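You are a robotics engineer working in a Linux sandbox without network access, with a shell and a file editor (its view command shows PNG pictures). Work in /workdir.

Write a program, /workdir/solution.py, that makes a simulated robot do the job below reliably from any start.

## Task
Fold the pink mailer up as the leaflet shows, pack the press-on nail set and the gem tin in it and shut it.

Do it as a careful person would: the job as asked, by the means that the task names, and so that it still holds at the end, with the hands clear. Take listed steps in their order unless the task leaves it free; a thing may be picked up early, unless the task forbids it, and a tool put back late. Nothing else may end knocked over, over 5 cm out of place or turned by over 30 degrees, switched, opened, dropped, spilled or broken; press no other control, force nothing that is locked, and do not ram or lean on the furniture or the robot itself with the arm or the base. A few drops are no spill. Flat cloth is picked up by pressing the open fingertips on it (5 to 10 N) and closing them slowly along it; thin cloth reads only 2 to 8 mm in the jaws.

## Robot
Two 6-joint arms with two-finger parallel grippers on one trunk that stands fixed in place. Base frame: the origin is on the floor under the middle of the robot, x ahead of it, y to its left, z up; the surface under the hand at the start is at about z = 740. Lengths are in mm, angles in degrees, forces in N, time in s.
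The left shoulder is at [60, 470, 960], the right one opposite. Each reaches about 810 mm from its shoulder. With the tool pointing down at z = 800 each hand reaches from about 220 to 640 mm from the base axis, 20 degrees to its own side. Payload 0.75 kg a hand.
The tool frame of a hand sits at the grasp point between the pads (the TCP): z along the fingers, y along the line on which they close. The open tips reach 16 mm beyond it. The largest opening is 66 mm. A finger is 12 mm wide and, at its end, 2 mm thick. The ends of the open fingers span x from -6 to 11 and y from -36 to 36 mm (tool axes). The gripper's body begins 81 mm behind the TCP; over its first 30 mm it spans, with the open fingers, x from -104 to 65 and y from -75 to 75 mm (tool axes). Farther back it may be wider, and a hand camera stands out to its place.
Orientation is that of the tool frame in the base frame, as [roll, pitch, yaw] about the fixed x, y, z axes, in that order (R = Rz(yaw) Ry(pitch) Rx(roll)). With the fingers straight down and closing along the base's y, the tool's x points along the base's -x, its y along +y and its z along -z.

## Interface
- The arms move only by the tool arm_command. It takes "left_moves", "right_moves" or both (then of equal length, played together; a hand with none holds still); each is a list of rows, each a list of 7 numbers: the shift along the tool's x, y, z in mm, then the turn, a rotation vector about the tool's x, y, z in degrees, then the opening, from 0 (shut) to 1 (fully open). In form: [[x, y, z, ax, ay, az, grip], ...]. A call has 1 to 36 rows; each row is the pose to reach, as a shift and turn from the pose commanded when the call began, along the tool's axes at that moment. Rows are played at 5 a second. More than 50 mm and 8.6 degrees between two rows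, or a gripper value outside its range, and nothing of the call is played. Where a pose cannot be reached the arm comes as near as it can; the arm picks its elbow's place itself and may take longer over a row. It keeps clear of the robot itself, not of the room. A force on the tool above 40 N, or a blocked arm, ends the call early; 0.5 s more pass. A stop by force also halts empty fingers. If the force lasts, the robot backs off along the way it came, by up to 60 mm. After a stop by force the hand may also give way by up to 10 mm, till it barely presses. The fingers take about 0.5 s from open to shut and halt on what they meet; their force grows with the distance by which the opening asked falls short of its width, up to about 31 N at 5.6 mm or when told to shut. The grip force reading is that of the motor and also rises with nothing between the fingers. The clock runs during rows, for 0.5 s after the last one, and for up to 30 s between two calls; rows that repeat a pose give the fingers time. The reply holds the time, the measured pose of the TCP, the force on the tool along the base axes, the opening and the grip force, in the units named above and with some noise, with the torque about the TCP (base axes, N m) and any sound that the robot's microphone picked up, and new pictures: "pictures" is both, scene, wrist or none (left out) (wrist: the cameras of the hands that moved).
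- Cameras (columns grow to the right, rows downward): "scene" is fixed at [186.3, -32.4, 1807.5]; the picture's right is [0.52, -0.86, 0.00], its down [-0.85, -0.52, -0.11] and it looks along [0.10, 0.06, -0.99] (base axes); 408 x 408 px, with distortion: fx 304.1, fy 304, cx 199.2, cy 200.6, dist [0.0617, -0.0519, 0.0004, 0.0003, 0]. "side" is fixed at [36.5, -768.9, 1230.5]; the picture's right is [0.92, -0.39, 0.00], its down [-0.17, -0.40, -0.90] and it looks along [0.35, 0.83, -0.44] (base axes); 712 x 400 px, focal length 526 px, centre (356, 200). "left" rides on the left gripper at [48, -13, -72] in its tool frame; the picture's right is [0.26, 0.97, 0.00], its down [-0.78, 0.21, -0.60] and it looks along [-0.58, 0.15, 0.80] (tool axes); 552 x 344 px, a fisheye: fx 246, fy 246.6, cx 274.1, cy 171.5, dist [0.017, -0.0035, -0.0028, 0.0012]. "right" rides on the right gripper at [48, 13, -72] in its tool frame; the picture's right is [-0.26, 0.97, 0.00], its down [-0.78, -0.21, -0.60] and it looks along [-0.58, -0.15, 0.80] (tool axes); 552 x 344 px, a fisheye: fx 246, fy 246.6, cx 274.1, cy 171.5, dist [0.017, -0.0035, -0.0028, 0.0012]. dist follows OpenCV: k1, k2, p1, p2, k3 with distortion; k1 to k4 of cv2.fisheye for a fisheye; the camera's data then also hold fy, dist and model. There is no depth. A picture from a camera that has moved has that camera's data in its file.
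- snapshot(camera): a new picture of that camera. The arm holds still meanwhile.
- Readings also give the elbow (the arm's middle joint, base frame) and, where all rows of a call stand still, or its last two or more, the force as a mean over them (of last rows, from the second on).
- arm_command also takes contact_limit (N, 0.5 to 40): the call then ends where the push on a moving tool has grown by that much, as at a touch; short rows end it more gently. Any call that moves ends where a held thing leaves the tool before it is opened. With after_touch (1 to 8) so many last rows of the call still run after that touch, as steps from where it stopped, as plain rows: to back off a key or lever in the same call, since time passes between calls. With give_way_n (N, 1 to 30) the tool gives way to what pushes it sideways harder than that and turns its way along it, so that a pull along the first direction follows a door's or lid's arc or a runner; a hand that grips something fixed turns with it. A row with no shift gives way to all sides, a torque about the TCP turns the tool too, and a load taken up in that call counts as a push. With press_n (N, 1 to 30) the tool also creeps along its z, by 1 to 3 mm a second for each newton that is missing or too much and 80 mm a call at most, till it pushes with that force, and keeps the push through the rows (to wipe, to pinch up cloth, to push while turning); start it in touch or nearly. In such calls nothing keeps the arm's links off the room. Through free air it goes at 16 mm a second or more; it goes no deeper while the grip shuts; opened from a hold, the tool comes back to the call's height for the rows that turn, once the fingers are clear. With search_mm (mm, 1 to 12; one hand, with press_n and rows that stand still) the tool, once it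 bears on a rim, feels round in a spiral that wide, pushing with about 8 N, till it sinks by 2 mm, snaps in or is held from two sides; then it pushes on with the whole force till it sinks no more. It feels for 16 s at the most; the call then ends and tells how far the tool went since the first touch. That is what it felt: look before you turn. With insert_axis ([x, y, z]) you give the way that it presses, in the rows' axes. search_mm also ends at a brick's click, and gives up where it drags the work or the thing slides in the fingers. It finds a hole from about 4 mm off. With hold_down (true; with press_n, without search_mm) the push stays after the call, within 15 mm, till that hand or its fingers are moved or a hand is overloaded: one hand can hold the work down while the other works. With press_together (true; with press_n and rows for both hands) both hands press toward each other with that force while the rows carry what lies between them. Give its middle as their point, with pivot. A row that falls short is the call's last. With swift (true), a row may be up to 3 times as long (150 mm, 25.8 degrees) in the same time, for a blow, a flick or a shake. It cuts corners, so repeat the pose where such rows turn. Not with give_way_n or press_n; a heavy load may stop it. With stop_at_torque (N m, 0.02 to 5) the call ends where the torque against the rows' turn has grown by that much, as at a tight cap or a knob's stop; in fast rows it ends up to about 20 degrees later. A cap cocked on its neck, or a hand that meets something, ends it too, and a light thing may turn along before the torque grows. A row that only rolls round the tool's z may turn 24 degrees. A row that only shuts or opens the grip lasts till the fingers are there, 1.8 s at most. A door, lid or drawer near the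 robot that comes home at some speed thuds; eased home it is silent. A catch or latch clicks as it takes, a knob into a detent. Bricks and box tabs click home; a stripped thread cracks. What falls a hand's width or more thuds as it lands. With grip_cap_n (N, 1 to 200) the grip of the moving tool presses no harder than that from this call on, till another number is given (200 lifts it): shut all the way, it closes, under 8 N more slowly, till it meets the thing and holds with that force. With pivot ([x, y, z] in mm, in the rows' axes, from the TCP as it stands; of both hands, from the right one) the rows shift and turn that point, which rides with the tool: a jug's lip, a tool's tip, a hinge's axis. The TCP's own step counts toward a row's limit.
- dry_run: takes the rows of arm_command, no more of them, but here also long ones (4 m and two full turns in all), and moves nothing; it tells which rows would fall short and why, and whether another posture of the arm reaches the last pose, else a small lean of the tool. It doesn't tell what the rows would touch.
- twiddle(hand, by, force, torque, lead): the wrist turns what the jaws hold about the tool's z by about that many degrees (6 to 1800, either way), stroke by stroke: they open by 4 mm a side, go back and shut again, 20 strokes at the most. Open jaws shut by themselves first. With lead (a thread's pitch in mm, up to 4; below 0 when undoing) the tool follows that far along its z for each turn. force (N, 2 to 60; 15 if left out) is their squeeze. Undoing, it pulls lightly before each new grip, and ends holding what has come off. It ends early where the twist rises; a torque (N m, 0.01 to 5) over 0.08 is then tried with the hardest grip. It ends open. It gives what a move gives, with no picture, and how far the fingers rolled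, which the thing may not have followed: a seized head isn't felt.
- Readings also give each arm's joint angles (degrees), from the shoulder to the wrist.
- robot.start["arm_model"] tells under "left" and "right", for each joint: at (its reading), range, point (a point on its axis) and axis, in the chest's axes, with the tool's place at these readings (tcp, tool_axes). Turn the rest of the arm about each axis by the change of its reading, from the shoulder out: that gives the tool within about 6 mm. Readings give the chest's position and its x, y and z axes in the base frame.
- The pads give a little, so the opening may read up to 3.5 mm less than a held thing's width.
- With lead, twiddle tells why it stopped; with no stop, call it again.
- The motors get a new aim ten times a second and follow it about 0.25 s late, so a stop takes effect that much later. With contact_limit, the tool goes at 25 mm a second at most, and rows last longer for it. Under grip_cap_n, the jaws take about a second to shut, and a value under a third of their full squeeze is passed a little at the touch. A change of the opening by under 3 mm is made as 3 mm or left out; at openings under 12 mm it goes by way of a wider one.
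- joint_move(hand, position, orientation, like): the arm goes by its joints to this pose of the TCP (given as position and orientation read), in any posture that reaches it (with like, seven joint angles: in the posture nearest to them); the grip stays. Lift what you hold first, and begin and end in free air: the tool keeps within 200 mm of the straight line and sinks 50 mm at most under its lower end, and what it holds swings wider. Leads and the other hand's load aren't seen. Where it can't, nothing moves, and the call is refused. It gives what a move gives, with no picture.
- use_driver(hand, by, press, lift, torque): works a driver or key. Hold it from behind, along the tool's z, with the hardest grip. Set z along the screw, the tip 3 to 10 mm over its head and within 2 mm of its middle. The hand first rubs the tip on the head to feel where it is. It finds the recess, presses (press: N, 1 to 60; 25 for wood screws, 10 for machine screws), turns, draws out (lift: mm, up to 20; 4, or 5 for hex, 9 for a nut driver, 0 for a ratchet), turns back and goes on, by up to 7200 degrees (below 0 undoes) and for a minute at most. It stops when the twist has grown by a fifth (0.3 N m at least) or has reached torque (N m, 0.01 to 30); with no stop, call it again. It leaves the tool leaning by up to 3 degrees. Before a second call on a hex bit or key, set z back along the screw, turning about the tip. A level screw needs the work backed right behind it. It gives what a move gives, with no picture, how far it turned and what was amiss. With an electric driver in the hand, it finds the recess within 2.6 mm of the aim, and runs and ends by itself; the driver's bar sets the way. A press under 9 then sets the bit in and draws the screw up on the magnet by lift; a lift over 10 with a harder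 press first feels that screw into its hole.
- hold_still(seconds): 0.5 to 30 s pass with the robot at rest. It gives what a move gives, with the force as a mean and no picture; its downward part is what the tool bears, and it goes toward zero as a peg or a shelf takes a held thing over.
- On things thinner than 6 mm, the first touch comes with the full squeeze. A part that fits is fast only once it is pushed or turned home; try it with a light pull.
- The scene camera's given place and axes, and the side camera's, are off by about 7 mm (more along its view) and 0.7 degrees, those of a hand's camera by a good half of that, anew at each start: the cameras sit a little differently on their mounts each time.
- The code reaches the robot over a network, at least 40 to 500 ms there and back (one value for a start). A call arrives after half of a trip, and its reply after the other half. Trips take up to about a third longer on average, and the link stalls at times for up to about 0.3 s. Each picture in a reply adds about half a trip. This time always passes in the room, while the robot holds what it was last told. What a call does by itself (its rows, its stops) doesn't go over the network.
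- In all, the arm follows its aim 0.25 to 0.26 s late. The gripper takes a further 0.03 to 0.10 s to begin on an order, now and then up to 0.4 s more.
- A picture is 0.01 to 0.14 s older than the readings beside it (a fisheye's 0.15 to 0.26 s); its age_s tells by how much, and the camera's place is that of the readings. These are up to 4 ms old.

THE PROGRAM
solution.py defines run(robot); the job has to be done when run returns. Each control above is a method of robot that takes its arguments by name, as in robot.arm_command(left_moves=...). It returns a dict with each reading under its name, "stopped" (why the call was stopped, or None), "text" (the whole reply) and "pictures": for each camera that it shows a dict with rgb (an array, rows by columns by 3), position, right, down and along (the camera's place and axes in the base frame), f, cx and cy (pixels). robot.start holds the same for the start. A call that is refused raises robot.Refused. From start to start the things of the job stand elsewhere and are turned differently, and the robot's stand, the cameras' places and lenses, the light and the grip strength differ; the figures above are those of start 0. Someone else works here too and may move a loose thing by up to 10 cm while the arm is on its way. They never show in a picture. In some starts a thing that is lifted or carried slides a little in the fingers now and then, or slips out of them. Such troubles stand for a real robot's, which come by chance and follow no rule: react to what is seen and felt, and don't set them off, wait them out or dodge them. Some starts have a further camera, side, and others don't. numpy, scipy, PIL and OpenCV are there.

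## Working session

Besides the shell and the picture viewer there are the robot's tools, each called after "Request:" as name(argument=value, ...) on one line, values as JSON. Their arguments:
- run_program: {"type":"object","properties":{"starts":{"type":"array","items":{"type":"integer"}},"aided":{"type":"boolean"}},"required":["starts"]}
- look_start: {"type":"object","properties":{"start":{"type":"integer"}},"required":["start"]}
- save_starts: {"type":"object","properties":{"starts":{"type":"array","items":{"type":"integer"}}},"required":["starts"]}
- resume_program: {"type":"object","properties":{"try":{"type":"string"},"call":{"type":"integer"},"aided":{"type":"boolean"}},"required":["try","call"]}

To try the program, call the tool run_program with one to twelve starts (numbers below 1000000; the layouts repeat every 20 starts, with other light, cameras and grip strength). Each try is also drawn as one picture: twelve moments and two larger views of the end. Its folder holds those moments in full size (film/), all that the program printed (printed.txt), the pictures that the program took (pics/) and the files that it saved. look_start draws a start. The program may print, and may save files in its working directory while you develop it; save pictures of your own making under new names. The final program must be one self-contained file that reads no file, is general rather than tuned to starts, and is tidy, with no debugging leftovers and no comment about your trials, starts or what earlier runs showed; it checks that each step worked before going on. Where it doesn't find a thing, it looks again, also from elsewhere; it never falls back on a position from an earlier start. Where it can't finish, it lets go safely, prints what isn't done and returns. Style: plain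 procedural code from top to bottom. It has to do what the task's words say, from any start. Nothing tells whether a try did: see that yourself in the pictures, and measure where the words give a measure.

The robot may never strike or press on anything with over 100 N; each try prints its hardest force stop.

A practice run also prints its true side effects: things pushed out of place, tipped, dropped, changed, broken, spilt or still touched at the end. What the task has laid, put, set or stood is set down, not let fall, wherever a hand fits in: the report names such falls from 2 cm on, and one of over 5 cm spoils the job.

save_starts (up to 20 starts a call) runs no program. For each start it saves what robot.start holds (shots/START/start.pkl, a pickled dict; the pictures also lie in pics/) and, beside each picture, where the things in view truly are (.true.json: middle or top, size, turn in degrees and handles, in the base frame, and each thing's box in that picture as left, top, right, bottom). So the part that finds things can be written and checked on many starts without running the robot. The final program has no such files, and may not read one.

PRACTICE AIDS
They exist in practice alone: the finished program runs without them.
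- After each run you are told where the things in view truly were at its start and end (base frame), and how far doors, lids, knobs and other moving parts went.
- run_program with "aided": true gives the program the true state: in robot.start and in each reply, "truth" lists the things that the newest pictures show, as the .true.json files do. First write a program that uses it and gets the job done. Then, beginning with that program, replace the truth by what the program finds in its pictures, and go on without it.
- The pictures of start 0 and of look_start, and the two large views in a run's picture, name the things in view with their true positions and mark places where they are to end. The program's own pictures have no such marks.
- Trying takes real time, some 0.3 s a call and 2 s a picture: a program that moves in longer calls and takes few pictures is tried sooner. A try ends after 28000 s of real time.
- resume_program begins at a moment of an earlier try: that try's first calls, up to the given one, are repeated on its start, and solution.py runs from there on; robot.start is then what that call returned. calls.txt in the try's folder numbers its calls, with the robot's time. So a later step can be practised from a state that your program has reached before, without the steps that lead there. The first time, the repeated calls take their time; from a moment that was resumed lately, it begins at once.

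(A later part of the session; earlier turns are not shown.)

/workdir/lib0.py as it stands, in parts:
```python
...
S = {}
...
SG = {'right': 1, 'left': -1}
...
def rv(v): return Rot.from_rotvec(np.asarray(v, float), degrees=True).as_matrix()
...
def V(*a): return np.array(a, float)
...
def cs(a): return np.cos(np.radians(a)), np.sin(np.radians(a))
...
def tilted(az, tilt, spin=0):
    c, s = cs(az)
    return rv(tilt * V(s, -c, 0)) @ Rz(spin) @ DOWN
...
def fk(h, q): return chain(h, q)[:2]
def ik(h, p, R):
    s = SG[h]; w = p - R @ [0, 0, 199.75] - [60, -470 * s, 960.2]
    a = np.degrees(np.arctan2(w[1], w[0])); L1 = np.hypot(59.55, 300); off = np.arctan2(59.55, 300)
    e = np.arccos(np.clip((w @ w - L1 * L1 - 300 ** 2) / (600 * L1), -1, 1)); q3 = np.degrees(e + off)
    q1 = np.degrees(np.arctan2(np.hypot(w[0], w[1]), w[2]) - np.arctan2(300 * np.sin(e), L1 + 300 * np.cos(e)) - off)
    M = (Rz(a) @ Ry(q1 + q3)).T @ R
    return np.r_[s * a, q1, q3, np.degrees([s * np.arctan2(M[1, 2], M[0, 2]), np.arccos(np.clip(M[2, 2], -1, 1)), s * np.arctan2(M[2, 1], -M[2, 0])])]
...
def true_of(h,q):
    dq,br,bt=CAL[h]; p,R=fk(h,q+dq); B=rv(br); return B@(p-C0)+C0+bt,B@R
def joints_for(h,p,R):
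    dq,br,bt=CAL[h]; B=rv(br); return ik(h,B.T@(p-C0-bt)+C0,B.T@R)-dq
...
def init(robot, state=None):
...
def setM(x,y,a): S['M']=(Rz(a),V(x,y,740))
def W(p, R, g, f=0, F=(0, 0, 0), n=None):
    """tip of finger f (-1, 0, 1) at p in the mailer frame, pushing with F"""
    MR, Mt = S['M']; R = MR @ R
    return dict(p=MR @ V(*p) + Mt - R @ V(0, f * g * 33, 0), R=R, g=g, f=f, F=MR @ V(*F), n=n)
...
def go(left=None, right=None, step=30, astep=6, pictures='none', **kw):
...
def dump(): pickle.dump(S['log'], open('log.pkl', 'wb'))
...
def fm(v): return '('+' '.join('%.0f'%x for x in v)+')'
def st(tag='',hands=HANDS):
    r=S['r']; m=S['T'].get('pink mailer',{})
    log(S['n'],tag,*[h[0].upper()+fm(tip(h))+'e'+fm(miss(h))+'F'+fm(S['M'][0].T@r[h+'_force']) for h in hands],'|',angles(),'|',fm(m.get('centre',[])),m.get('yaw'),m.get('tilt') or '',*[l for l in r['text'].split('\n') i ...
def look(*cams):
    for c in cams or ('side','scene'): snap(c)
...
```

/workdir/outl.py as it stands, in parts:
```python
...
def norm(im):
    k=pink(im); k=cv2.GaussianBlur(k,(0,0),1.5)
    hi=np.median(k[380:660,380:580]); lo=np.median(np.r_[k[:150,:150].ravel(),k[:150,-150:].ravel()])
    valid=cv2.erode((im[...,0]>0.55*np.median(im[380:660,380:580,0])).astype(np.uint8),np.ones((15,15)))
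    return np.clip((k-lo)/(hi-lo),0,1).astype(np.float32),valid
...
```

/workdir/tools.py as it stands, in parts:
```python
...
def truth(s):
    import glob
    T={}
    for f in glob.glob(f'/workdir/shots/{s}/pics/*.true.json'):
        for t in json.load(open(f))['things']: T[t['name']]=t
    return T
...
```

View /workdir/start0/pics/000_scene.png

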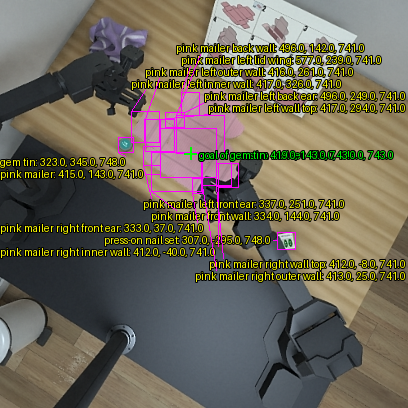

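View /workdir/start0/pics/000_side.png

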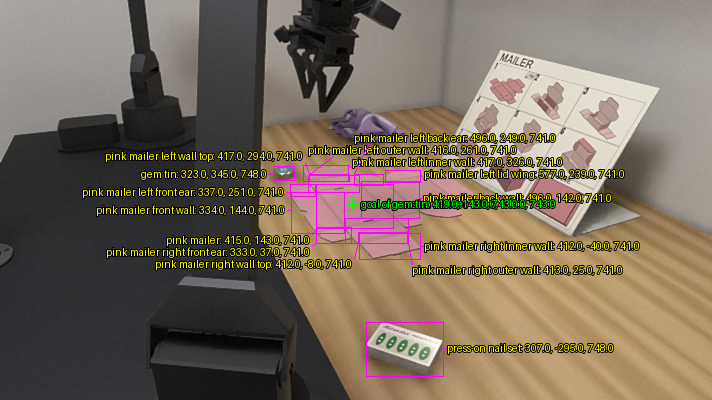

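```bash
cd /workdir; cat e4.py; cat e5.py; cat e6.py; ls v runs; cat runs/008*/calls.txt | head -30; nproc; python -c "
from tools import *
T=truth(18)
for k,v in T.items(): print(v)
"
```

```text
def run(robot):
    init(robot); setM(347,48,8.2)
    RL=tilted(-90,20,0)
    go(left=[W('left',(0,0,60),RL,0)],right=[W('right',(25,-230,60),tilted(90,30),1,-1)])
    go(left=[W('left',(0,0,-10),RL,0)],step=15); st('hold')
    for t,push in ((30,10),(50,10),(0,10)):
        R=tilted(90,t)
        go(right=[W('right',(25,-228,30),R,1,-1)])
        go(right=[W('right',(25,-228,-8),R,1,-1)],step=10); look('side','right'); st('down',0,-1)
        go(right=[W('right',(25,-212+push,-6),R,1,-1)],step=5); look('side','right'); st('push',0,-1)
        for a in (10,20,35):
            go(right=[W('right',(25,-154-58*np.cos(np.radians(a))+push,58*np.sin(np.radians(a))),R,1,-1)],step=4); look('side','right'); st('arc %d'%a,0,-1)
        go(right=[W('right',(25,-240,40),R,1,-1)]); look('side'); st('away',0,-1)
    dump()
def run(robot):
    init(robot); setM(347,48,8.2)
    RL=tilted(-90,20,0); RR=tilted(90,20,0)
    go(left=[W((20,75,40),RL,0)],right=[W((20,-75,40),RR,0)]); st('above')
    go(left=[W((20,75,3),RL,0,F=(0,0,-4))],right=[W((20,-75,3),RR,0,F=(0,0,-4))],step=15); st('press')
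    setM(375,0,0)
    go(left=[W((20,75,3),RL,0,F=(1,-2,-4))],right=[W((20,-75,3),RR,0,F=(1,-2,-4))],step=8); look(); st('dragged')
    go(left=[W((20,75,40),RL,0)],right=[W((20,-75,40),RR,0)],step=15); sync(); st('up')
    R=tilted(90,40)
    go(left=[W((-75,70,40),tilted(-90,30),0)],right=[W((-75,-150,40),R,1,-1)]); st('above')
    go(left=[W((-75,70,3),tilted(-90,30),0,F=(0,0,-10))],step=15); sync(); st('hold')
    go(right=[W((-75,-145,0),R,1,-1,F=(0,0,-2))],step=10); st('down')
    go(right=[W((-75,-133,0),R,1,-1,F=(0,4,-2))],step=4); look('right'); st('push')
    def arc(a,r,F=0): c,s=cs(a); return W((-75,-85-r*c,1.5+r*s),R,1,-1,F=(0,F*c,-F*s))
    go(right=[arc(15,48,3),arc(30,48,3)],step=4); look('side','right'); st('arc30')
    go(right=[arc(45,48,3)],step=4); look('side','right'); st('arc45')
    go(right=[W((-75,-105,25),R,1,-1)],step=4); look('side','right'); st('in')
    for a in (60,90,120,150,175):
        go(right=[arc(b,30) for b in range(45,a,15)]+[arc(a,30)],step=8); look('side','right'); st('to %d'%a)
        go(right=[arc(b,30) for b in range(a,20,-15)],step=12); look('side','right'); st('back')
    for i in range(2):
        call('hold_still',seconds=15); look('side','right'); st('wait')
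    dump()
def run(robot):
    init(robot); setM(347,48,8.2)
    RL=tilted(-90,20,0); RR=tilted(90,20,0)
    go(left=[W((20,75,40),RL,0)],right=[W((20,-75,40),RR,0)])
    go(left=[W((20,75,3),RL,0,F=(0,0,-4))],right=[W((20,-75,3),RR,0,F=(0,0,-4))],step=15)
    setM(375,0,0)
    go(left=[W((20,75,3),RL,0,F=(1,-2,-4))],right=[W((20,-75,3),RR,0,F=(1,-2,-4))],step=8)
    go(left=[W((20,75,40),RL,0)],right=[W((20,-75,40),RR,0)],step=15); sync()
    go(left=[W((-75,70,40),tilted(-90,30),0)],right=[W((-75,-150,40),tilted(90,40),1,-1)])
    go(left=[W((-75,70,3),tilted(-90,30),0,F=(0,0,-12))],step=15); sync(); st('hold')
    for t,F,x in ((40,4,-75),(40,8,-75),(20,4,-75),(55,4,-75),(30,6,-85)):
        R=tilted(90,t); sync(); log('trial',t,F,x)
        go(right=[W((x,-148,20),R,1,-1),W((x,-148,1),R,1,-1,F=(0,0,-2))],step=10); st('down',['right'])
        go(right=[W((x,-134,1),R,1,-1,F=(0,0,-2)),W((x,-134,1),R,1,-1,F=(0,F,-1),n=3)],step=4); look('right'); st('push',['right'])
        for z in (2,5,10,20):
            go(right=[W((x,-85-np.sqrt(49**2-z*z),z),R,1,-1,F=(0,F,0),n=4)]); look('right'); st('z%d'%z,['right'])
        go(right=[W((x,-150,25),R,1,-1)])
    dump()
runs:
002_start0
003_start18
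004_start18
005_start18
006_start18
007_start18
008_start18
009_start18

v:
a.png
all_scene.png
all_side.png
b.png
s0_left.png
s0_right.png
s0_scene.png
s0_side.png
1 2.5 s arm_command
2 4.0 s arm_command
3 6.5 s arm_command
4 8.1 s arm_command
5 8.4 s snapshot
6 10.4 s arm_command
7 12.1 s arm_command
8 12.6 s snapshot
9 13.3 s snapshot
10 15.4 s arm_command
11 17.7 s arm_command
12 18.1 s snapshot
13 20.1 s arm_command
14 20.4 s snapshot
15 22.3 s arm_command
16 22.7 s snapshot
17 24.7 s arm_command
18 25.1 s snapshot
19 26.9 s arm_command
20 27.4 s snapshot
21 28.9 s arm_command
22 29.3 s snapshot
23 30.9 s arm_command
24 33.3 s arm_command
25 33.7 s snapshot
26 35.6 s arm_command
27 35.9 s snapshot
28 37.8 s arm_command
29 38.2 s snapshot
30 40.2 s arm_command
2
{'name': 'pink mailer', 'centre': [347.0, 48.0, 741.0], 'size': [176.0, 103.0, 3.0], 'yaw': -82.0, 'tilt': 0, 'foot_top_z': [740.0, 743.0], 'box': [106, -29, 239, 69]}
{'name': 'press-on nail set', 'centre': [299.0, -318.0, 748.0], 'size': [88.0, 54.0, 17.0], 'yaw': -120.0, 'tilt': 0, 'foot_top_z': [740.0, 757.0], 'box': [16, -21, 48, 28]}
{'name': 'pink mailer inside', 'top': [351.0, 49.0, 743.0], 'size': [132.0, 76.0], 'yaw': -82.0}
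{'name': 'gem tin', 'centre': [313.0, 308.0, 748.0], 'size': [48.0, 48.0, 17.0], 'yaw': -62.0, 'tilt': 0, 'foot_top_z': [740.0, 757.0], 'box': [336, 18, 375, 55]}
{'name': 'pink mailer right inner wall', 'centre': [373.0, -133.0, 741.0], 'handles': [[376.0, -154.0, 741.0]], 'moves': 'turns', 'axis': [-0.99, -0.14, 0.0], 'pivot': [369.0, -104.0, 741.0], 'now': -0.0, 'shut_open': [90.0, 0.0], 'box': [53, -10, 115, 68]}
{'name': 'pink mailer right wall top', 'centre': [369.0, -101.0, 741.0], 'moves': 'turns', 'axis': [-0.99, -0.14, 0.0], 'pivot': [368.0, -98.0, 741.0], 'now': -0.0, 'shut_open': [90.0, 0.0], 'box': [77, -9, 117, 61]}
{'name': 'pink mailer right outer wall', 'centre': [364.0, -69.0, 741.0], 'moves': 'turns', 'axis': [-0.99, -0.14, 0.0], 'pivot': [360.0, -39.0, 741.0], 'now': -0.0, 'shut_open': [90.0, 0.0], 'box': [77, -19, 146, 66]}
{'name': 'pink mailer right front ear', 'centre': [284.0, -70.0, 741.0], 'handles': [[290.0, -86.0, 741.0]], 'moves': 'turns', 'axis': [-0.99, -0.14, 0.0], 'pivot': [278.0, -48.0, 741.0], 'now': -0.0, 'shut_open': [90.0, 0.0], 'box': [93, -47, 141, 0]}
{'name': 'pink mailer right back ear', 'centre': [441.0, -47.0, 741.0], 'handles': [[440.0, -64.0, 741.0]], 'moves': 'turns', 'axis': [-0.99, -0.14, 0.0], 'pivot': [440.0, -24.0, 741.0], 'now': 0.0, 'shut_open': [90.0, 0.0], 'box': [101, 51, 138, 91]}
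{'name': 'pink mailer left wall top', 'centre': [325.0, 197.0, 741.0], 'moves': 'turns', 'axis': [0.99, 0.14, 0.0], 'pivot': [326.0, 194.0, 741.0], 'now': -0.0, 'shut_open': [90.0, 0.0], 'box': [273, -12, 286, 54]}
{'name': 'pink mailer left inner wall', 'centre': [321.0, 229.0, 741.0], 'handles': [[318.0, 250.0, 741.0]], 'moves': 'turns', 'axis': [0.99, 0.14, 0.0], 'pivot': [325.0, 201.0, 741.0], 'now': -0.0, 'shut_open': [90.0, 0.0], 'box': [277, -11, 331, 58]}
{'name': 'pink mailer left outer wall', 'centre': [330.0, 165.0, 741.0], 'moves': 'turns', 'axis': [0.99, 0.14, 0.0], 'pivot': [334.0, 136.0, 741.0], 'now': -0.0, 'shut_open': [90.0, 0.0], 'box': [232, -18, 282, 57]}
{'name': 'pink mailer left back ear', 'centre': [410.0, 166.0, 741.0], 'handles': [[404.0, 182.0, 741.0]], 'moves': 'turns', 'axis': [0.99, 0.14, 0.0], 'pivot': [416.0, 144.0, 741.0], 'now': 0.0, 'shut_open': [90.0, 0.0], 'box': [228, 53, 262, 88]}
{'name': 'pink mailer right lid wing', 'centre': [520.0, -26.0, 741.0], 'handles': [[533.0, -45.0, 741.0]], 'moves': 'turns', 'axis': [-0.99, -0.14, 0.0], 'pivot': [515.0, -5.0, 741.0], 'now': 0.0, 'shut_open': [90.0, 0.0], 'box': [124, 88, 137, 96]}
{'name': 'pink mailer left front ear', 'centre': [253.0, 143.0, 741.0], 'handles': [[254.0, 160.0, 741.0]], 'moves': 'turns', 'axis': [0.99, 0.14, 0.0], 'pivot': [254.0, 120.0, 741.0], 'now': -0.0, 'shut_open': [90.0, 0.0], 'box': [235, -55, 272, -16]}
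{'name': 'pink mailer left lid wing', 'centre': [492.0, 169.0, 741.0], 'handles': [[499.0, 190.0, 741.0]], 'moves': 'turns', 'axis': [0.99, 0.14, 0.0], 'pivot': [493.0, 147.0, 741.0], 'now': 0.0, 'shut_open': [90.0, 0.0], 'box': [221, 90, 254, 141]}
```

```bash
cd /workdir; cat runs/009*/log.txt | cut -c1-150; echo; cat runs/008*/log.txt | cut -c1-150; python -c "import mujoco" ; pip list 2>/dev/null | head -50
```

```text
76 to 45 R(-77 -109 21)e(1 -3 -2)F(-1 -3 -6) | rfe=46 | (370 3 742) -86.0 
79 back R(-78 -110 18)e(-0 1 1)F(1 1 2) | rfe=42 | (370 3 742) -86.0 
82 to 70 R(-78 -100 26)e(-0 -4 -4)F(-0 -3 -6) | rfe=64 | (370 3 742) -86.0 
85 back R(-77 -112 15)e(1 -0 1)F(1 1 4) | rfe=39 | (370 3 742) -86.0 
88 to 90 R(-77 -88 33)e(1 -2 1)F(-5 -8 4) | rfe=91 | (370 3 742) -86.0 
91 back R(-76 -110 20)e(2 1 4)F(0 1 3) | rfe=48 | (370 3 742) -86.0 
94 to 120 R(-77 -73 28)e(1 -3 0)F(-4 -8 3) | rfe=122 | (370 3 742) -86.0 
97 back R(-76 -111 19)e(1 -0 2)F(1 2 3) | rfe=66 | (370 3 742) -86.0 
100 to 150 R(-77 -61 17)e(1 -2 1)F(-5 -7 4) | rfe=154 | (370 3 742) -86.0 
103 back R(-77 -111 19)e(1 -0 3)F(0 1 4) | rfe=84 | (370 3 742) -86.0 
106 to 175 R(-75 -55 10)e(2 1 6)F(-8 -11 13) | rfe=172 | (370 3 742) -86.0 
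109 back R(-78 -112 16)e(0 0 2)F(1 2 3) | rfe=96 | (370 3 742) -86.0 
112 wait R(-78 -114 14)e(-0 -2 -0)F(-1 0 2) | rfe=96 | (370 3 742) -86.0 
115 wait R(-78 -115 13)e(-0 -3 -2)F(0 1 1) | rfe=96 | (370 2 742) -87.0 
118 hold R(-78 -72 28)e(0 -2 1)F(-5 -7 3) | rfe=123 | (370 2 742) -87.0 
121 held R(-78 -70 28)e(0 1 1)F(-1 -2 2) | rfe=127 | (370 2 742) -87.0 
124 back R(-77 -111 19)e(1 1 3)F(1 1 4) | rfe=96 | (370 2 742) -87.0 

8 hold L(-77 79 3)e(-1 6 0)F(-6 11 21) R(-77 -148 42)e(-1 -1 2)F(6 6 -4) |  | (369 5 742) -86.0 
trial 40 4 -75
10 down R(-77 -150 3)e(-2 -2 2)F(-10 -9 16) |  | (369 5 742) -86.0 
12 push R(-73 -133 3)e(2 1 2)F(-5 -7 3) |  | (369 5 742) -86.0 
14 z2 R(-73 -133 3)e(2 1 1)F(-3 -7 0) |  | (369 5 742) -86.0 
16 z5 R(-76 -129 6)e(-1 5 2)F(-0 -1 -6) |  | (369 5 742) -86.0 
18 z10 R(-75 -126 14)e(-0 7 4)F(1 1 -6) |  | (369 5 742) -86.0 
20 z20 R(-76 -124 24)e(-1 6 4)F(-0 -2 -7) |  | (369 5 742) -86.0 
trial 40 8 -75
23 down R(-73 -149 3)e(2 -1 2)F(-8 -7 12) |  | (369 4 742) -86.0 
25 push R(-72 -133 3)e(3 1 2)F(-7 -13 4) |  | (369 4 742) -86.0 
27 z2 R(-72 -133 3)e(3 1 1)F(-1 -11 -0) |  | (369 4 742) -86.0 
29 z5 R(-75 -130 7)e(0 4 2)F(0 -1 -6) |  | (369 4 742) -86.0 
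31 z10 R(-79 -119 18)e(-5 14 8)F(1 1 -7) |  | (369 4 742) -86.0 
33 z20 R(-80 -118 26)e(-6 12 7)F(0 -1 -6) |  | (370 4 742) -86.0 
trial 20 4 -75
36 down R(-75 -148 2)e(-0 0 1)F(-5 -5 7) |  | (370 4 742) -86.0 
38 push R(-76 -133 3)e(-1 1 2)F(-4 -8 4) |  | (370 4 742) -86.0 
40 z2 R(-75 -132 3)e(-1 2 1)F(-2 -5 2) |  | (370 4 742) -86.0 
42 z5 R(-75 -132 4)e(-0 2 -1)F(4 0 -6) | rfe=2 | (370 4 742) -86.0 
44 z10 R(-74 -132 10)e(0 1 -0)F(3 -0 -6) | rfe=9 | (370 4 742) -86.0 
46 z20 R(-75 -124 22)e(-1 6 2)F(0 -1 -6) |  | (370 4 742) -86.0 
trial 55 4 -75
49 down R(-76 -147 4)e(-0 1 2)F(-7 -5 11) |  | (370 4 742) -86.0 
51 push R(-72 -132 4)e(4 2 3)F(-5 -8 7) |  | (370 4 742) -86.0 
53 z2 R(-72 -132 3)e(3 2 2)F(0 -6 0) |  | (370 4 742) -86.0 
55 z5 R(-72 -132 6)e(3 2 1)F(5 -3 -7) | rfe=2 | (370 4 742) -86.0 
57 z10 R(-72 -132 11)e(3 1 1)F(3 -2 -8) | rfe=8 | (370 4 742) -86.0 
59 z20 R(-71 -128 23)e(3 1 3)F(3 -2 -7) | rfe=22 | (370 4 742) -86.0 
trial 30 6 -85
62 down R(-85 -147 3)e(-0 1 2)F(-7 -7 12) | rfe=6 | (370 4 742) -86.0 
64 push R(-85 -129 4)e(-0 5 3)F(-4 -7 5) | rfe=11 | (370 4 742) -86.0 
66 z2 R(-86 -127 4)e(-1 7 2)F(-1 -2 -0) | rfe=13 | (370 4 742) -86.0 
68 z5 R(-86 -126 8)e(-2 8 3)F(4 1 -7) | rfe=19 | (370 4 742) -86.0 
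70 z10 R(-86 -125 14)e(-2 7 4)F(2 -1 -7) | rfe=24 | (370 3 742) -86.0 
72 z20 R(-87 -123 24)e(-3 6 4)F(-1 -2 -8) | rfe=34 | (370 3 742) -86.0 
```

```bash
cd /workdir; cat > mail.py <<'EOF'
# panels: parent, hinge point, hinge axis (positive = folding up), outline in the flat blank
def mirror(pts): return [(x, -y) for x, y in pts]
def both(pts): return pts + mirror(pts[::-1])
PANELS = {'floor': (None, None, None, both([(-51.5, 87), (51.5, 87)])),
          'front': ('floor', (-51.5, 0), (0, 1, 0), both([(-102, 3), (-111, 13), (-111, 84), (-51.5, 84)])),
          'back': ('floor', (51.5, 0), (0, -1, 0), both([(51.5, 84), (110.7, 84)])),
          'lid': ('back', (110.7, 0), (0, -1, 0), both([(110.7, 77), (210, 77)])),
          'tuck': ('lid', (210, 0), (0, -1, 0), both([(210, 72.5), (243, 72.5), (254, 69), (260.5, 60), (263, 50)]))}
for s in (1, -1):
    for name, parent, y, pts in (
            ('fear', 'front', 85, [(-55, 85), (-107.5, 85), (-107.5, 108), (-93, 133), (-55, 133)]),
            ('bear', 'back', 85, [(55, 85), (107.5, 85), (107.5, 108), (93, 133), (55, 133)]),
            ('outer', 'floor', 88.3, [(-52.5, 88.3), (52.5, 88.3), (52.5, 147.2), (-52.5, 147.2)]),
            ('top', ('outer', s), 147.2, [(-50, 147.2), (50, 147.2), (50, 154.1), (-50, 154.1)]),
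            ('inner', ('top', s), 154.1, [(-48.5, 154.1), (48.5, 154.1), (45.5, 212), (-45.5, 212)]),
            ('wing', 'lid', 77, [(112, 77), (113, 82), (123.5, 103), (133, 112.5), (151, 125.3), (160, 127.5), (184.5, 127.5), (201, 82), (202, 77)])):
        PANELS[name, s] = (parent, (0, s * y), (s, 0, 0), pts if s > 0 else mirror(pts))
def panel(name, A):
    """rotation and shift that take a panel from the flat blank to its place at the fold angles A"""
    parent, at, axis, _ = PANELS[name]
    if parent is None: return np.eye(3), np.zeros(3)
    R0, t0 = panel(parent, A); R = rv(A.get(name, 0) * V(*axis)); c = V(*at, 1.5)
    return R0 @ R, R0 @ (c - R @ c) + t0
def on(name, A, p):
    R, t = panel(name, A); return R @ V(*p) + t
EOF
cat > geom.py <<'EOF'
exec(open('/workdir/lib0.py').read()); exec(open('/workdir/mail.py').read())
import cv2
def boxpts(x,y,z,d=6):
    g=[np.linspace(a,b,max(2,int((b-a)/d)+1)) for a,b in (x,y,z)]
    P=np.stack(np.meshgrid(*g,indexing='ij'),-1).reshape(-1,3)
    return P[(np.isin(P[:,0],x))|(np.isin(P[:,1],y))|(np.isin(P[:,2],z))]
def fingerpts():
    o=[]
    for z in np.r_[np.arange(18,-10,-3),np.arange(-12,-72,-5)]:
        x0=np.interp(-z,[-18,45,72],[-1,-32,-30]); x1=np.interp(-z,[-18,45,72],[9,27,22]); t=np.interp(-z,[-18,30,50,72],[4,22,27,30])
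        o.append(boxpts((x0,x1),(0,t),(z,z+1e-3),5))
    P=np.vstack(o); 
    k=[]
    for z in np.unique(P[:,2].round(1)):
        Q=P[P[:,2].round(1)==z]; k.append(Q[(Q[:,0]==Q[:,0].min())|(Q[:,0]==Q[:,0].max())|(Q[:,1]==0)|(Q[:,1]==Q[:,1].max())])
    return np.unique(np.vstack(k).round(1),axis=0)
FP=fingerpts()
BODY={'rail':boxpts((-30,20),(-77,77),(-96,-70)),'d405':boxpts((-104,-30),(-21,21),(-125,-86)),'motor':boxpts((-30,30),(-25,25),(-200,-96),10)}
def handpts(h,p,R,g):
    """p: point between the tips"""
    tcp=p-R@V(4,0,18); o=dict(BODY); o['eye']=boxpts((20,62),tuple(SG[h]*13+np.array([-14,14.])),(-87,-66))
    for f in (1,-1):
        P=FP*[1,f,1]+[0,f*g*33,0]; o['tip%+d'%f]=P[P[:,2]>8]; o['fin%+d'%f]=P[P[:,2]<=8]
    return {k:v@R.T+tcp for k,v in o.items()}
def polyd(P,poly):
    a=np.array(poly,float); b=np.roll(a,-1,0); e=b-a; w=P[:,None]-a[None]
    t=np.clip((w*e).sum(-1)/(e*e).sum(-1),0,1); d=np.linalg.norm(w-t[...,None]*e,axis=-1).min(1)
    c=((a[:,1]>P[:,None,1])!=(b[:,1]>P[:,None,1]))&(P[:,None,0]<a[:,0]+(P[:,None,1]-a[:,1])*e[:,0]/np.where(e[:,1]==0,1e-9,e[:,1]))
    return np.where(c.sum(1)%2==1,0,d)
def pname(n): return n if isinstance(n,str) else n[0]+'RL'[n[1]>0]
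def clear(h,w,A,lim=6):
    MR,Mt=S['M']; H=handpts(h,w['p'],w['R'],w['g']); out=[]
    for k,P in H.items():
        z=P[:,2].min()-740
        if z<lim and k[:3]!='tip' and k[:3]!='fin' or z<-1.5: out.append('%s/table %.0f'%(k,z))
        d=np.hypot(np.maximum(P[:,0]-184,0),np.maximum(P[:,2]-833,0)).min()
        if d<15: out.append('%s/stand %.0f'%(k,d))
        Q=(P-Mt)@MR
        for n in PANELS:
            R,t=panel(n,A); L=(Q-t)@R-[0,0,1.5]; m=abs(L[:,2])<lim+2
            if m.any():
                d=np.hypot(polyd(L[m,:2],PANELS[n][3]),np.maximum(abs(L[m,2])-1.5,0)).min()
                if d<lim: out.append('%s/%s %.0f'%(k,pname(n),d))
    return out
def hh(wl,wr):
    from scipy.spatial import cKDTree
    a=np.vstack(list(handpts('left',wl['p'],wl['R'],wl['g']).values())); b=np.vstack(list(handpts('right',wr['p'],wr['R'],wr['g']).values()))
    return cKDTree(a).query(b)[0].min()
def check(h,w,A,tag='',other=None,lim=5):
    q=ik(h,w['p']-w['R']@V(4,0,18),w['R']); p,R=fk(h,q); e=np.linalg.norm(p+R@V(4,0,18)-w['p'])
    print(tag,'q',fm(q),'FAR %.0f'%e if e>1 else '', 'hh %.0f'%(hh(w,other) if h=='left' else hh(other,w)) if other else '',', '.join(clear(h,w,A,lim)))
def draw(items,A,size=330,span=520):
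    """three views"""
    MR,Mt=S['M']; ims=[]
    for ax,c in (((1,0),(0,20)),((1,2),(0,120)),((0,2),(20,120))):
        im=np.full((size,size,3),255,np.uint8); k=size/span
        def px(P): return np.c_[size/2+(P[:,ax[0]]-c[0])*k*(-1 if ax[0]==1 else 1),size/2-(P[:,ax[1]]-c[1])*k].round().astype(np.int32)
        for h,w in items:
            for n,P in handpts(h,w['p'],w['R'],w['g']).items(): cv2.polylines(im,[cv2.convexHull(px((P-Mt)@MR))],True,(0,0,200) if h=='left' else (0,120,0),1)
        for n in PANELS:
            R,t=panel(n,A); P=np.c_[np.array(PANELS[n][3]),np.full(len(PANELS[n][3]),1.5)]@R.T+t; cv2.polylines(im,[px(P)],True,(230,60,140),1)
        ims.append(im)
    return np.hstack(ims)
EOF
cat > p1.py <<'EOF'
from geom import *
setM(360,0,0)
def fork(wall,s,a,t,az=0,u=33,w=10,g=0.1):
    ear=(wall[0]+'ear',s); k=1 if wall=='back' else -1
    z=tilted(-90*s+s*az,t)[:,2]; Rw=panel(wall,{wall:a})[0]; d=Rw.T@-z
    e=np.degrees(np.arctan2(d[2],s*d[1])); A={wall:a,ear:e}; n=panel(ear,A)[0][:,2]*-s
    return W(on(ear,A,(k*(51.5+u),s*(85+w),1.5)),np.c_[np.cross(n,z),n,z],g),A
for wall in ('back','front'):
  for az in (0,-15):
    print(wall,az)
    for a in (0,20,45,70,90,115,140,155):
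        w,A=fork(wall,-1,a,45,az); A2=dict(A); 
        if wall=='front': A2['back']=85
        check('right',w,A2,'a%d e%.0f'%(a,A[wall[0]+'ear',-1]))
EOF
python p1.py
```

```text
back 0
a0 e45 q (30 45 95 73 40 -29)   tip+1/bearR 2, fin+1/bearR 2, tip-1/bearR 2, fin-1/bearR 2
a20 e43 q (30 43 96 72 40 -42)   tip+1/bearR 2, fin+1/bearR 2, tip-1/bearR 2, fin-1/bearR 2
a45 e35 q (31 40 99 73 39 -63)   tip+1/bearR 2, fin+1/bearR 2, tip-1/bearR 2, fin-1/bearR 2
a70 e19 q (32 38 102 74 39 -92)   tip+1/bearR 2, fin+1/bearR 2, tip-1/bearR 2, fin-1/bearR 2, fin-1/wingR 0
a90 e0 q (32 37 104 76 38 -120)   tip+1/bearR 2, fin+1/bearR 2, fin+1/wingR 2, tip-1/bearR 2, fin-1/bearR 2, fin-1/wingR 2
a115 e-23 q (33 36 107 79 37 -156)   tip+1/bearR 2, fin+1/bearR 2, fin+1/wingR 0, tip-1/bearR 2, fin-1/bearR 2
a140 e-37 q (35 36 109 82 36 174)   tip+1/bearR 2, fin+1/bearR 2, tip-1/bearR 2, fin-1/bearR 2
a155 e-42 q (35 36 110 85 36 159)   tip+1/bearR 2, fin+1/bearR 2, tip-1/bearR 2, fin-1/bearR 2
back -15
a0 e46 q (28 50 83 60 53 -17)   tip+1/bearR 2, fin+1/bearR 2, tip-1/bearR 2, fin-1/bearR 2
a20 e41 q (28 48 85 59 53 -31)   tip+1/bearR 2, fin+1/bearR 2, tip-1/bearR 2, fin-1/bearR 2
a45 e28 q (29 45 88 60 52 -55)   tip+1/bearR 2, fin+1/bearR 2, tip-1/bearR 2, fin-1/bearR 2, fin-1/wingR 0
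a70 e6 q (30 43 91 61 52 -89)   rail/wingR 3, tip+1/bearR 2, fin+1/bearR 2, fin+1/wingR 4, tip-1/bearR 2, fin-1/bearR 2, fin-1/wingR 0
a90 e-15 q (30 42 94 62 51 -119)   tip+1/bearR 2, fin+1/bearR 2, fin+1/wingR 0, tip-1/bearR 2, fin-1/bearR 2
a115 e-34 q (31 40 97 64 49 -150)   tip+1/bearR 2, fin+1/bearR 2, tip-1/bearR 2, fin-1/bearR 2
a140 e-44 q (32 40 100 66 48 -174)   tip+1/bearR 2, fin+1/bearR 2, tip-1/bearR 2, fin-1/bearR 2
a155 e-46 q (32 40 101 68 47 173)   tip+1/bearR 2, fin+1/bearR 2, tip-1/bearR 2, fin-1/bearR 2
front 0
a0 e45 q (46 32 128 115 33 -63)   tip+1/fearR 2, fin+1/fearR 2, tip-1/fearR 2, fin-1/fearR 2
a20 e43 q (45 30 128 111 32 -45)   tip+1/fearR 2, fin+1/fearR 2, tip-1/fearR 2, fin-1/fearR 2
a45 e35 q (44 29 127 106 32 -21)   tip+1/fearR 2, fin+1/fearR 2, tip-1/fearR 2, fin-1/fearR 2
a70 e19 q (42 29 126 103 33 10)   tip+1/fearR 2, fin+1/fearR 2, tip-1/fearR 2, fin-1/fearR 2
a90 e-0 q (41 29 125 101 33 38)   tip+1/fearR 2, fin+1/fearR 2, tip-1/fearR 2, fin-1/fearR 2
a115 e-23 q (41 30 123 99 33 73)   tip+1/fearR 2, fin+1/fearR 2, tip-1/fearR 2, fin-1/fearR 2
a140 e-37 q (40 31 121 97 33 100)   tip+1/fearR 2, fin+1/fearR 2, tip-1/fearR 2, fin-1/fearR 2
a155 e-42 q (39 33 120 97 33 112)   tip+1/fearR 2, fin+1/fearR 2, tip-1/fearR 2, fin-1/fearR 2
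front -15
a0 e46 q (42 35 120 89 39 -42)   tip+1/fearR 2, fin+1/fearR 2, tip-1/fearR 2, fin-1/fearR 2
a20 e47 q (41 33 120 86 40 -26)   tip+1/fearR 2, fin+1/fearR 2, tip-1/fearR 2, fin-1/fearR 2
a45 e43 q (40 32 119 82 40 -4)   tip+1/fearR 2, fin+1/fearR 2, tip-1/fearR 2, fin-1/fearR 2
a70 e31 q (38 32 117 79 41 21)   tip+1/fearR 2, fin+1/fearR 2, tip-1/fearR 2, fin-1/fearR 2
a90 e15 q (38 32 116 78 42 46)   tip+1/fearR 2, fin+1/fearR 2, tip-1/fearR 2, fin-1/fearR 2
a115 e-11 q (37 33 115 77 42 83)   tip+1/fearR 2, fin+1/fearR 2, tip-1/fearR 2, fin-1/fearR 2
a140 e-32 q (36 35 113 76 43 114)   tip+1/fearR 2, fin+1/fearR 2, tip-1/fearR 2, fin-1/fearR 2
a155 e-40 q (36 36 111 76 43 129)   tip+1/fearR 2, fin+1/fearR 2, tip-1/fearR 2, fin-1/fearR 2
```

```bash
cd /workdir; cat > lib2.py <<'EOF'
def qof(h, a): return joints_for(h, a['p'] - a['R'] @ V(4, 0, 18), a['R'])
def shifted(w, d, **kw): return dict(w, p=w['p'] + S['M'][0] @ V(*d), F=np.zeros(3), n=None, **kw)
def backed(w, d, **kw): return dict(w, p=w['p'] - w['R'][:, 2] * d, F=np.zeros(3), n=None, **kw)
def pushing(w, F, n=None): return dict(w, F=S['M'][0] @ V(*F), n=n)
def swing(h, a, b):
    """from a to b with the joints turning evenly"""
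    qa, qb = qof(h, a), qof(h, b); n = int(np.ceil(abs(qb - qa).max() / 12)) + 1; out = []
    for u in np.arange(1, n + 1) / n:
        p, R = true_of(h, qa + (qb - qa) * u); p = p + R @ V(4, 0, 18); p[2] = max(p[2], min(a['p'][2], b['p'][2]))
        out.append(dict(b, p=p, R=R, g=a['g'] + (b['g'] - a['g']) * u, F=np.zeros(3), n=None))
    return out
def over(h, w, z=90):
    a = S['aim'][h]; a1 = shifted(a, (0, 0, max(0, 740 + z - a['p'][2]))); b1 = shifted(w, (0, 0, max(0, 740 + z - w['p'][2])))
    return [a1] + swing(h, a1, b1) + [w]
def hold(h, x, y, az, tilt=30, F=14, z=60, spin=0):
    w = W((x, y, 3), tilted(az, tilt, spin), 0)
    go(**{h: over(h, shifted(w, (0, 0, 15)), z)}, step=40, astep=8)
    go(**{h: [w, pushing(w, (0, 0, -F))]}, step=15)
def sync():
    look('scene'); m = S['T']['pink mailer']; setM(m['centre'][0], m['centre'][1], m['yaw'] + 90)
def fork(wall, s, a, t, az=0, u=36, w=10, g=0.1, flip=1, n0=0):
    ear = (wall[0] + 'ear', s); k = 1 if wall == 'back' else -1
    z = tilted(-90 * s + s * az, t)[:, 2]; d = panel(wall, {wall: a})[0].T @ -z
    A = {wall: a, ear: np.degrees(np.arctan2(d[2], s * d[1]))}; n = panel(ear, A)[0][:, 2] * -s * flip
    return W(on(ear, A, (k * (51.5 + u), s * (85 + w), 1.5 + n0)), np.c_[np.cross(n, z), n, z], g), A
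def lift_edge(h, x, s, hinge, r, top, t=15, F=8, spin=0, tag=''):
    R = tilted(-90 * s, t, spin); f = s if spin == 0 else -s
    def arc(a, r, F): c, sn = cs(a); return W((x, s * (hinge + r * c), 1 + r * sn), R, 1, f, F=(0, -s * F * c, -F * sn))
    go(**{h: over(h, W((x, s * (hinge + r + 12), 15), R, 1, f), 50)}, step=40, astep=8)
    go(**{h: [W((x, s * (hinge + r + 12), 1), R, 1, f, F=(0, 0, -3)), W((x, s * (hinge + r), 1), R, 1, f, F=(0, 0, -3)), W((x, s * (hinge + r), 1), R, 1, f, F=(0, -s * F, -1))]}, step=6)
    go(**{h: [arc(a, r, F) for a in range(5, top + 1, 5)]}, step=5); look(h); st(tag + ' lifted', [h])
    go(**{h: [arc(top, r, 0), arc(top - 10, r + 15, 0)]}, step=10); look(h); st(tag + ' left', [h])
EOF
cat > p1.py <<'EOF'
from geom import *
exec(open('lib2.py').read())
setM(360,0,0)
hw=W((-15,140,3),tilted(-90,30),0)
for a,t in ((0,45),(20,46),(45,52),(70,55),(90,55),(115,54),(140,48),(155,45)):
    w,A=fork('back',-1,a,t,0,flip=-1); check('right',w,A,'a%d e%.0f'%(a,A['bear',-1]),hw); check('left',hw,A,'   ')
EOF
python p1.py | sed 's/tip.1.bearR 2, //g; s/fin.1.bearR 2,*//g'
```

```text
a0 e45 q (30 44 96 74 39 150)  hh 220  
    q (37 31 117 63 26 -19)   tip+1/outerL 0, tip+1/topL 1, tip-1/outerL 0
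a20 e42 q (30 42 98 75 40 135)  hh 226  
    q (37 31 117 63 26 -19)   tip+1/outerL 0, tip+1/topL 1, tip-1/outerL 0
a45 e29 q (29 42 102 85 44 100)  hh 227  
    q (37 31 117 63 26 -19)   tip+1/outerL 0, tip+1/topL 1, tip-1/outerL 0
a70 e13 q (28 41 105 90 46 67)  hh 224  
    q (37 31 117 63 26 -19)   tip+1/outerL 0, tip+1/topL 1, tip-1/outerL 0
a90 e0 q (29 40 107 92 46 41)  hh 224 eye/wingR 3,  
    q (37 31 117 63 26 -19)   tip+1/outerL 0, tip+1/topL 1, tip-1/outerL 0
a115 e-17 q (30 39 109 93 45 11)  hh 222  
    q (37 31 117 63 26 -19)   rail/wingL 0, tip+1/outerL 0, tip+1/topL 1, tip-1/outerL 0
a140 e-35 q (33 37 109 87 39 -10)  hh 221  
    q (37 31 117 63 26 -19)   tip+1/outerL 0, tip+1/topL 1, tip-1/outerL 0
a155 e-42 q (34 37 109 84 36 -20)  hh 218  
    q (37 31 117 63 26 -19)   tip+1/outerL 0, tip+1/topL 1, tip-1/outerL 0
```

```bash
cd /workdir; cat > e10.py <<'EOF'
def drag(x,y):
    RL=tilted(-90,20,0); RR=tilted(90,20,0)
    go(left=[W((20,75,25),RL,0)],right=[W((20,-75,25),RR,0)])
    go(left=[W((20,75,3),RL,0,F=(0,0,-4))],right=[W((20,-75,3),RR,0,F=(0,0,-4))],step=15)
    setM(x,y,0)
    go(left=[W((20,75,3),RL,0,F=(0,0,-4))],right=[W((20,-75,3),RR,0,F=(0,0,-4))],step=8)
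    go(left=[W((20,75,40),RL,0)],right=[W((20,-75,40),RR,0)],step=15); sync(); st('dragged')
def run(robot):
    init(robot); setM(347,48,8.2)
    drag(360,-5); drag(360,0)
    go(right=[W((60,-160,60),tilted(90,15),1)])
    hold('left',75,60,-70); sync(); st('hold')
    lift_edge('right',78,-1,85,48,50,tag='bear')
    go(right=over('right',W((-60,-170,60),tilted(90,15),1),60))
    hold('left',-75,60,-80); sync(); st('hold')
    lift_edge('right',-78,-1,85,48,50,tag='fear')
    go(right=[W((-60,-170,70),tilted(90,15),1)])
    hold('left',-15,140,-90,42); sync(); look('side'); st('hold')
    w0,A=fork('back',-1,0,45,flip=-1)
    R=w0['R']; f=1
    go(right=over('right',W((87,-148,3),R,0.6,f),100),step=40,astep=8); st('before',['right'])
    go(right=[W((87,-103,3),R,0.6,f)],step=8); look('right','side'); st('under',['right'])
    go(right=[w0],step=4); look('right','side'); st('fork',['right'])
    for a in (20,45,70,90,115,140,155,120,90,80):
        last=S.get('a',0); S['a']=a
        go(right=[fork('back',-1,b,np.interp(b,[20,70,115,155],[46,55,54,45]),flip=-1)[0] for b in np.linspace(last,a,int(abs(a-last)/5)+1)[1:]],astep=8); look('side','scene'); st('a%d'%a,['right'])
    go(right=[dict(S['aim']['right'],g=0.3),backed(S['aim']['right'],55,g=0.3)],step=10); look('right','side','scene'); st('out',['right'])
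    dump()
EOF
cat lib0.py mail.py lib2.py e10.py > solution.py
```

```text
(no output)
```

Request:
run_program(starts=[18], aided=true)

```text
start 18: the program ran to its end; ended at 110 s after 76 calls; force stops 0; side effects: order box left side is still touched; picture: runs/010_start18/film.png
truly, at the start (base frame, mm): pink mailer middle [347.0, 48.0, 741.0], turned -82.0 degrees; press-on nail set middle [299.0, -318.0, 748.0], turned -120.0 degrees; pink mailer inside top [351.0, 49.0, 743.0], turned -82.0 degrees; gem tin middle [313.0, 308.0, 748.0], turned -62.0 degrees; pink mailer right inner wall middle [373.0, -133.0, 741.0], turned to -0.0 degrees (shut 90.0, open 0.0); pink mailer right wall top middle [369.0, -101.0, 741.0], turned to -0.0 degrees (shut 90.0, open 0.0); pink mailer right outer wall middle [364.0, -69.0, 741.0], turned to -0.0 degrees (shut 90.0, open 0.0); pink mailer right front ear middle [284.0, -70.0, 741.0], turned to -0.0 degrees (shut 90.0, open 0.0); pink mailer right back ear middle [441.0, -47.0, 741.0], turned to 0.0 degrees (shut 90.0, open 0.0); pink mailer left wall top middle [325.0, 197.0, 741.0], turned to -0.0 degrees (shut 90.0, open 0.0); pink mailer left inner wall middle [321.0, 229.0, 741.0], turned to -0.0 degrees (shut 90.0, open 0.0); pink mailer left outer wall middle [330.0, 165.0, 741.0], turned to -0.0 degrees (shut 90.0, open 0.0); pink mailer left back ear middle [410.0, 166.0, 741.0], turned to 0.0 degrees (shut 90.0, open 0.0); pink mailer right lid wing middle [520.0, -26.0, 741.0], turned to 0.0 degrees (shut 90.0, open 0.0); pink mailer left front ear middle [253.0, 143.0, 741.0], turned to -0.0 degrees (shut 90.0, open 0.0); pink mailer left lid wing middle [492.0, 169.0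, 741.0], turned to 0.0 degrees (shut 90.0, open 0.0)
truly, at the end (base frame, mm): pink mailer middle [352.0, 2.0, 741.0], turned -92.0 degrees; press-on nail set middle [299.0, -318.0, 748.0], turned -120.0 degrees; pink mailer inside top [356.0, 2.0, 743.0], turned -92.0 degrees; gem tin middle [313.0, 308.0, 748.0], turned -62.0 degrees; pink mailer left wall top middle [356.0, 153.0, 742.0], turned to 1.1 degrees (shut 90.0, open 0.0); pink mailer left outer wall middle [355.0, 120.0, 741.0], turned to -0.0 degrees (shut 90.0, open 0.0); pink mailer left inner wall middle [357.0, 185.0, 742.0], turned to -0.0 degrees (shut 90.0, open 0.0); pink mailer right back ear middle [413.0, -107.0, 767.0], turned to -5.7 degrees (shut 90.0, open 0.0); pink mailer right lid wing middle [441.0, -99.0, 843.0], turned to 0.0 degrees (shut 90.0, open 0.0); pink mailer left back ear middle [417.0, 108.0, 767.0], turned to -1.2 degrees (shut 90.0, open 0.0); pink mailer left front ear middle [276.0, 112.0, 742.0], turned to 1.4 degrees (shut 90.0, open 0.0); pink mailer right wall top middle [348.0, -148.0, 742.0], turned to 0.1 degrees (shut 90.0, open 0.0); pink mailer right inner wall middle [347.0, -180.0, 742.0], turned to 0.0 degrees (shut 90.0, open 0.0); pink mailer right outer wall middle [349.0, -115.0, 742.0], turned to 0.2 degrees (shut 90.0, open 0.0); pink mailer left lid wing middle [447.0, 98.0, 843.0], turned to 1.1 degrees (shut 90.0, open 0.0); pink mailer lid middle [444.0, 0.0, 843.0], turned to -0.4 degrees (shut 90.0, open 0.0)
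truly, parts that move: pink mailer right inner wall turns from 90 (shut) to 0 (open) degrees: -0 at the start, -0 to 0.1 on the way, 0 at the end; pink mailer right wall top turns from 90 (shut) to 0 (open) degrees: -0 at the start, -0 to 0.1 on the way, 0.1 at the end; pink mailer right outer wall turns from 90 (shut) to 0 (open) degrees: -0 at the start, -0.3 to 0.4 on the way, 0.2 at the end; pink mailer right front ear turns from 90 (shut) to 0 (open) degrees: -0 at the start, -0 to 44.1 on the way, 19.3 at the end; pink mailer right back ear turns from 90 (shut) to 0 (open) degrees: 0 at the start, -35.4 to 43.9 on the way, -5.7 at the end; pink mailer left wall top turns from 90 (shut) to 0 (open) degrees: -0 at the start, -0 to 1.1 on the way, 1.1 at the end; pink mailer left inner wall turns from 90 (shut) to 0 (open) degrees: -0 at the start, -0 to -0 on the way, -0 at the end; pink mailer left outer wall turns from 90 (shut) to 0 (open) degrees: -0 at the start, -0.1 to 6.2 on the way, -0 at the end
```

```bash
cd /workdir; cat runs/010*/log.txt | cut -c1-170
```

```text
5 dragged L(22 63 37)e(-0 1 -3)F(1 -1 -5) R(14 -92 35)e(-3 -4 -5)F(2 3 -5) |  | (360 7 741) -88.0 
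10 dragged L(23 74 38)e(3 2 -2)F(2 -3 -6) R(16 -80 37)e(-4 -2 -3)F(5 5 -4) |  | (360 3 741) -90.0 
14 hold L(76 61 5)e(2 -1 2)F(-2 2 17) R(57 -159 57)e(-2 -1 -3)F(7 5 -3) |  | (361 1 742) -90.0 
18 bear lifted R(78 -120 33)e(-0 -4 -5)F(-3 -9 0) | rbe=44 | (362 2 742) -90.0 
20 bear left R(78 -134 38)e(0 -0 -4)F(11 9 -4) | rbe=19 | (362 1 742) -90.0 
24 hold L(-70 59 4)e(1 0 1)F(-2 2 14) R(-62 -171 63)e(-1 0 3)F(5 4 -3) | rbe=19 | (359 3 742) -89.0 
28 fear lifted R(-77 -119 35)e(0 -3 -3)F(-2 -9 -1) | rfe=44 rbe=19 | (359 3 742) -89.0 
30 fear left R(-77 -134 42)e(0 -1 1)F(5 7 -4) | rfe=19 rbe=19 | (359 3 742) -89.0 
35 hold L(-11 137 4)e(2 -2 1)F(-5 3 17) R(-61 -171 72)e(-3 0 2)F(4 4 -3) | rfe=19 rbe=19 | (357 4 742) -89.0 
36 before R(88 -146 5)e(1 2 2)F(-7 -3 4) | rfe=19 rbe=19 | (357 4 742) -89.0 
39 under R(88 -102 3)e(1 0 0)F(-8 -7 4) | rfe=19 rbe=30 | (357 4 742) -89.0 
42 fork R(89 -89 10)e(1 3 1)F(2 -0 2) | low=2 lfe=2 lbe=2 rfe=19 rbe=32 | (357 5 745) -89.0 2
45 a20 R(82 -90 20)e(-1 2 -0)F(9 5 -7) | low=4 lfe=4 lbe=4 rfe=19 rbe=35 | (357 5 748) -89.0 4
48 a45 R(73 -92 32)e(0 2 1)F(9 7 -8) | bw=14 low=6 lfe=6 lbe=5 rfe=19 rbe=29 | (355 4 751) -90.0 6
51 a70 R(62 -94 37)e(0 1 1)F(6 5 -5) | bw=44 low=5 lfe=4 rfe=19 rbe=20 | (356 4 750) -90.0 5
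54 a90 R(53 -96 38)e(2 -1 0)F(9 4 -7) | bw=68 low=5 lfe=4 lbe=-4 rfe=19 rbe=10 | (356 4 750) -90.0 5
57 a115 R(45 -97 37)e(6 -3 1)F(10 4 -7) | bw=96 low=5 lfe=5 lbe=-6 rfe=19 rbe=-5 | (355 4 749) -90.0 5
60 a140 R(36 -100 28)e(8 -7 -1)F(9 2 -6) | bw=119 low=2 lfe=2 lbe=-2 rfe=19 rbe=-24 | (351 3 745) -92.0 3
63 a155 R(30 -100 21)e(8 -8 -2)F(7 1 -6) | bw=129 rfe=19 rbe=-35 | (348 2 742) -93.0 
STOPPED 64 stopped in row 7 (right hand): the held thing left the tool; the commanded pose is now the measured one []
66 a120 R(35 -96 34)e(0 0 0)F(-0 -0 -0) | bw=101 rfe=19 rbe=-14 | (351 2 742) -92.0 
STOPPED 67 stopped in row 5 (right hand): the held thing left the tool; the commanded pose is now the measured one []
69 a90 R(47 -94 38)e(0 0 0)F(-3 -1 -0) | bw=84 rfe=19 rbe=-5 | (353 3 744) -91.0 1
72 a80 R(55 -95 37)e(-2 0 0)F(-7 -2 4) | bw=73 rfe=19 rbe=-3 | (353 3 743) -91.0 1
76 out R(54 -140 68)e(-2 -1 -0)F(6 3 -7) | bw=73 rfe=19 rbe=-6 | (352 2 741) -92.0 
```

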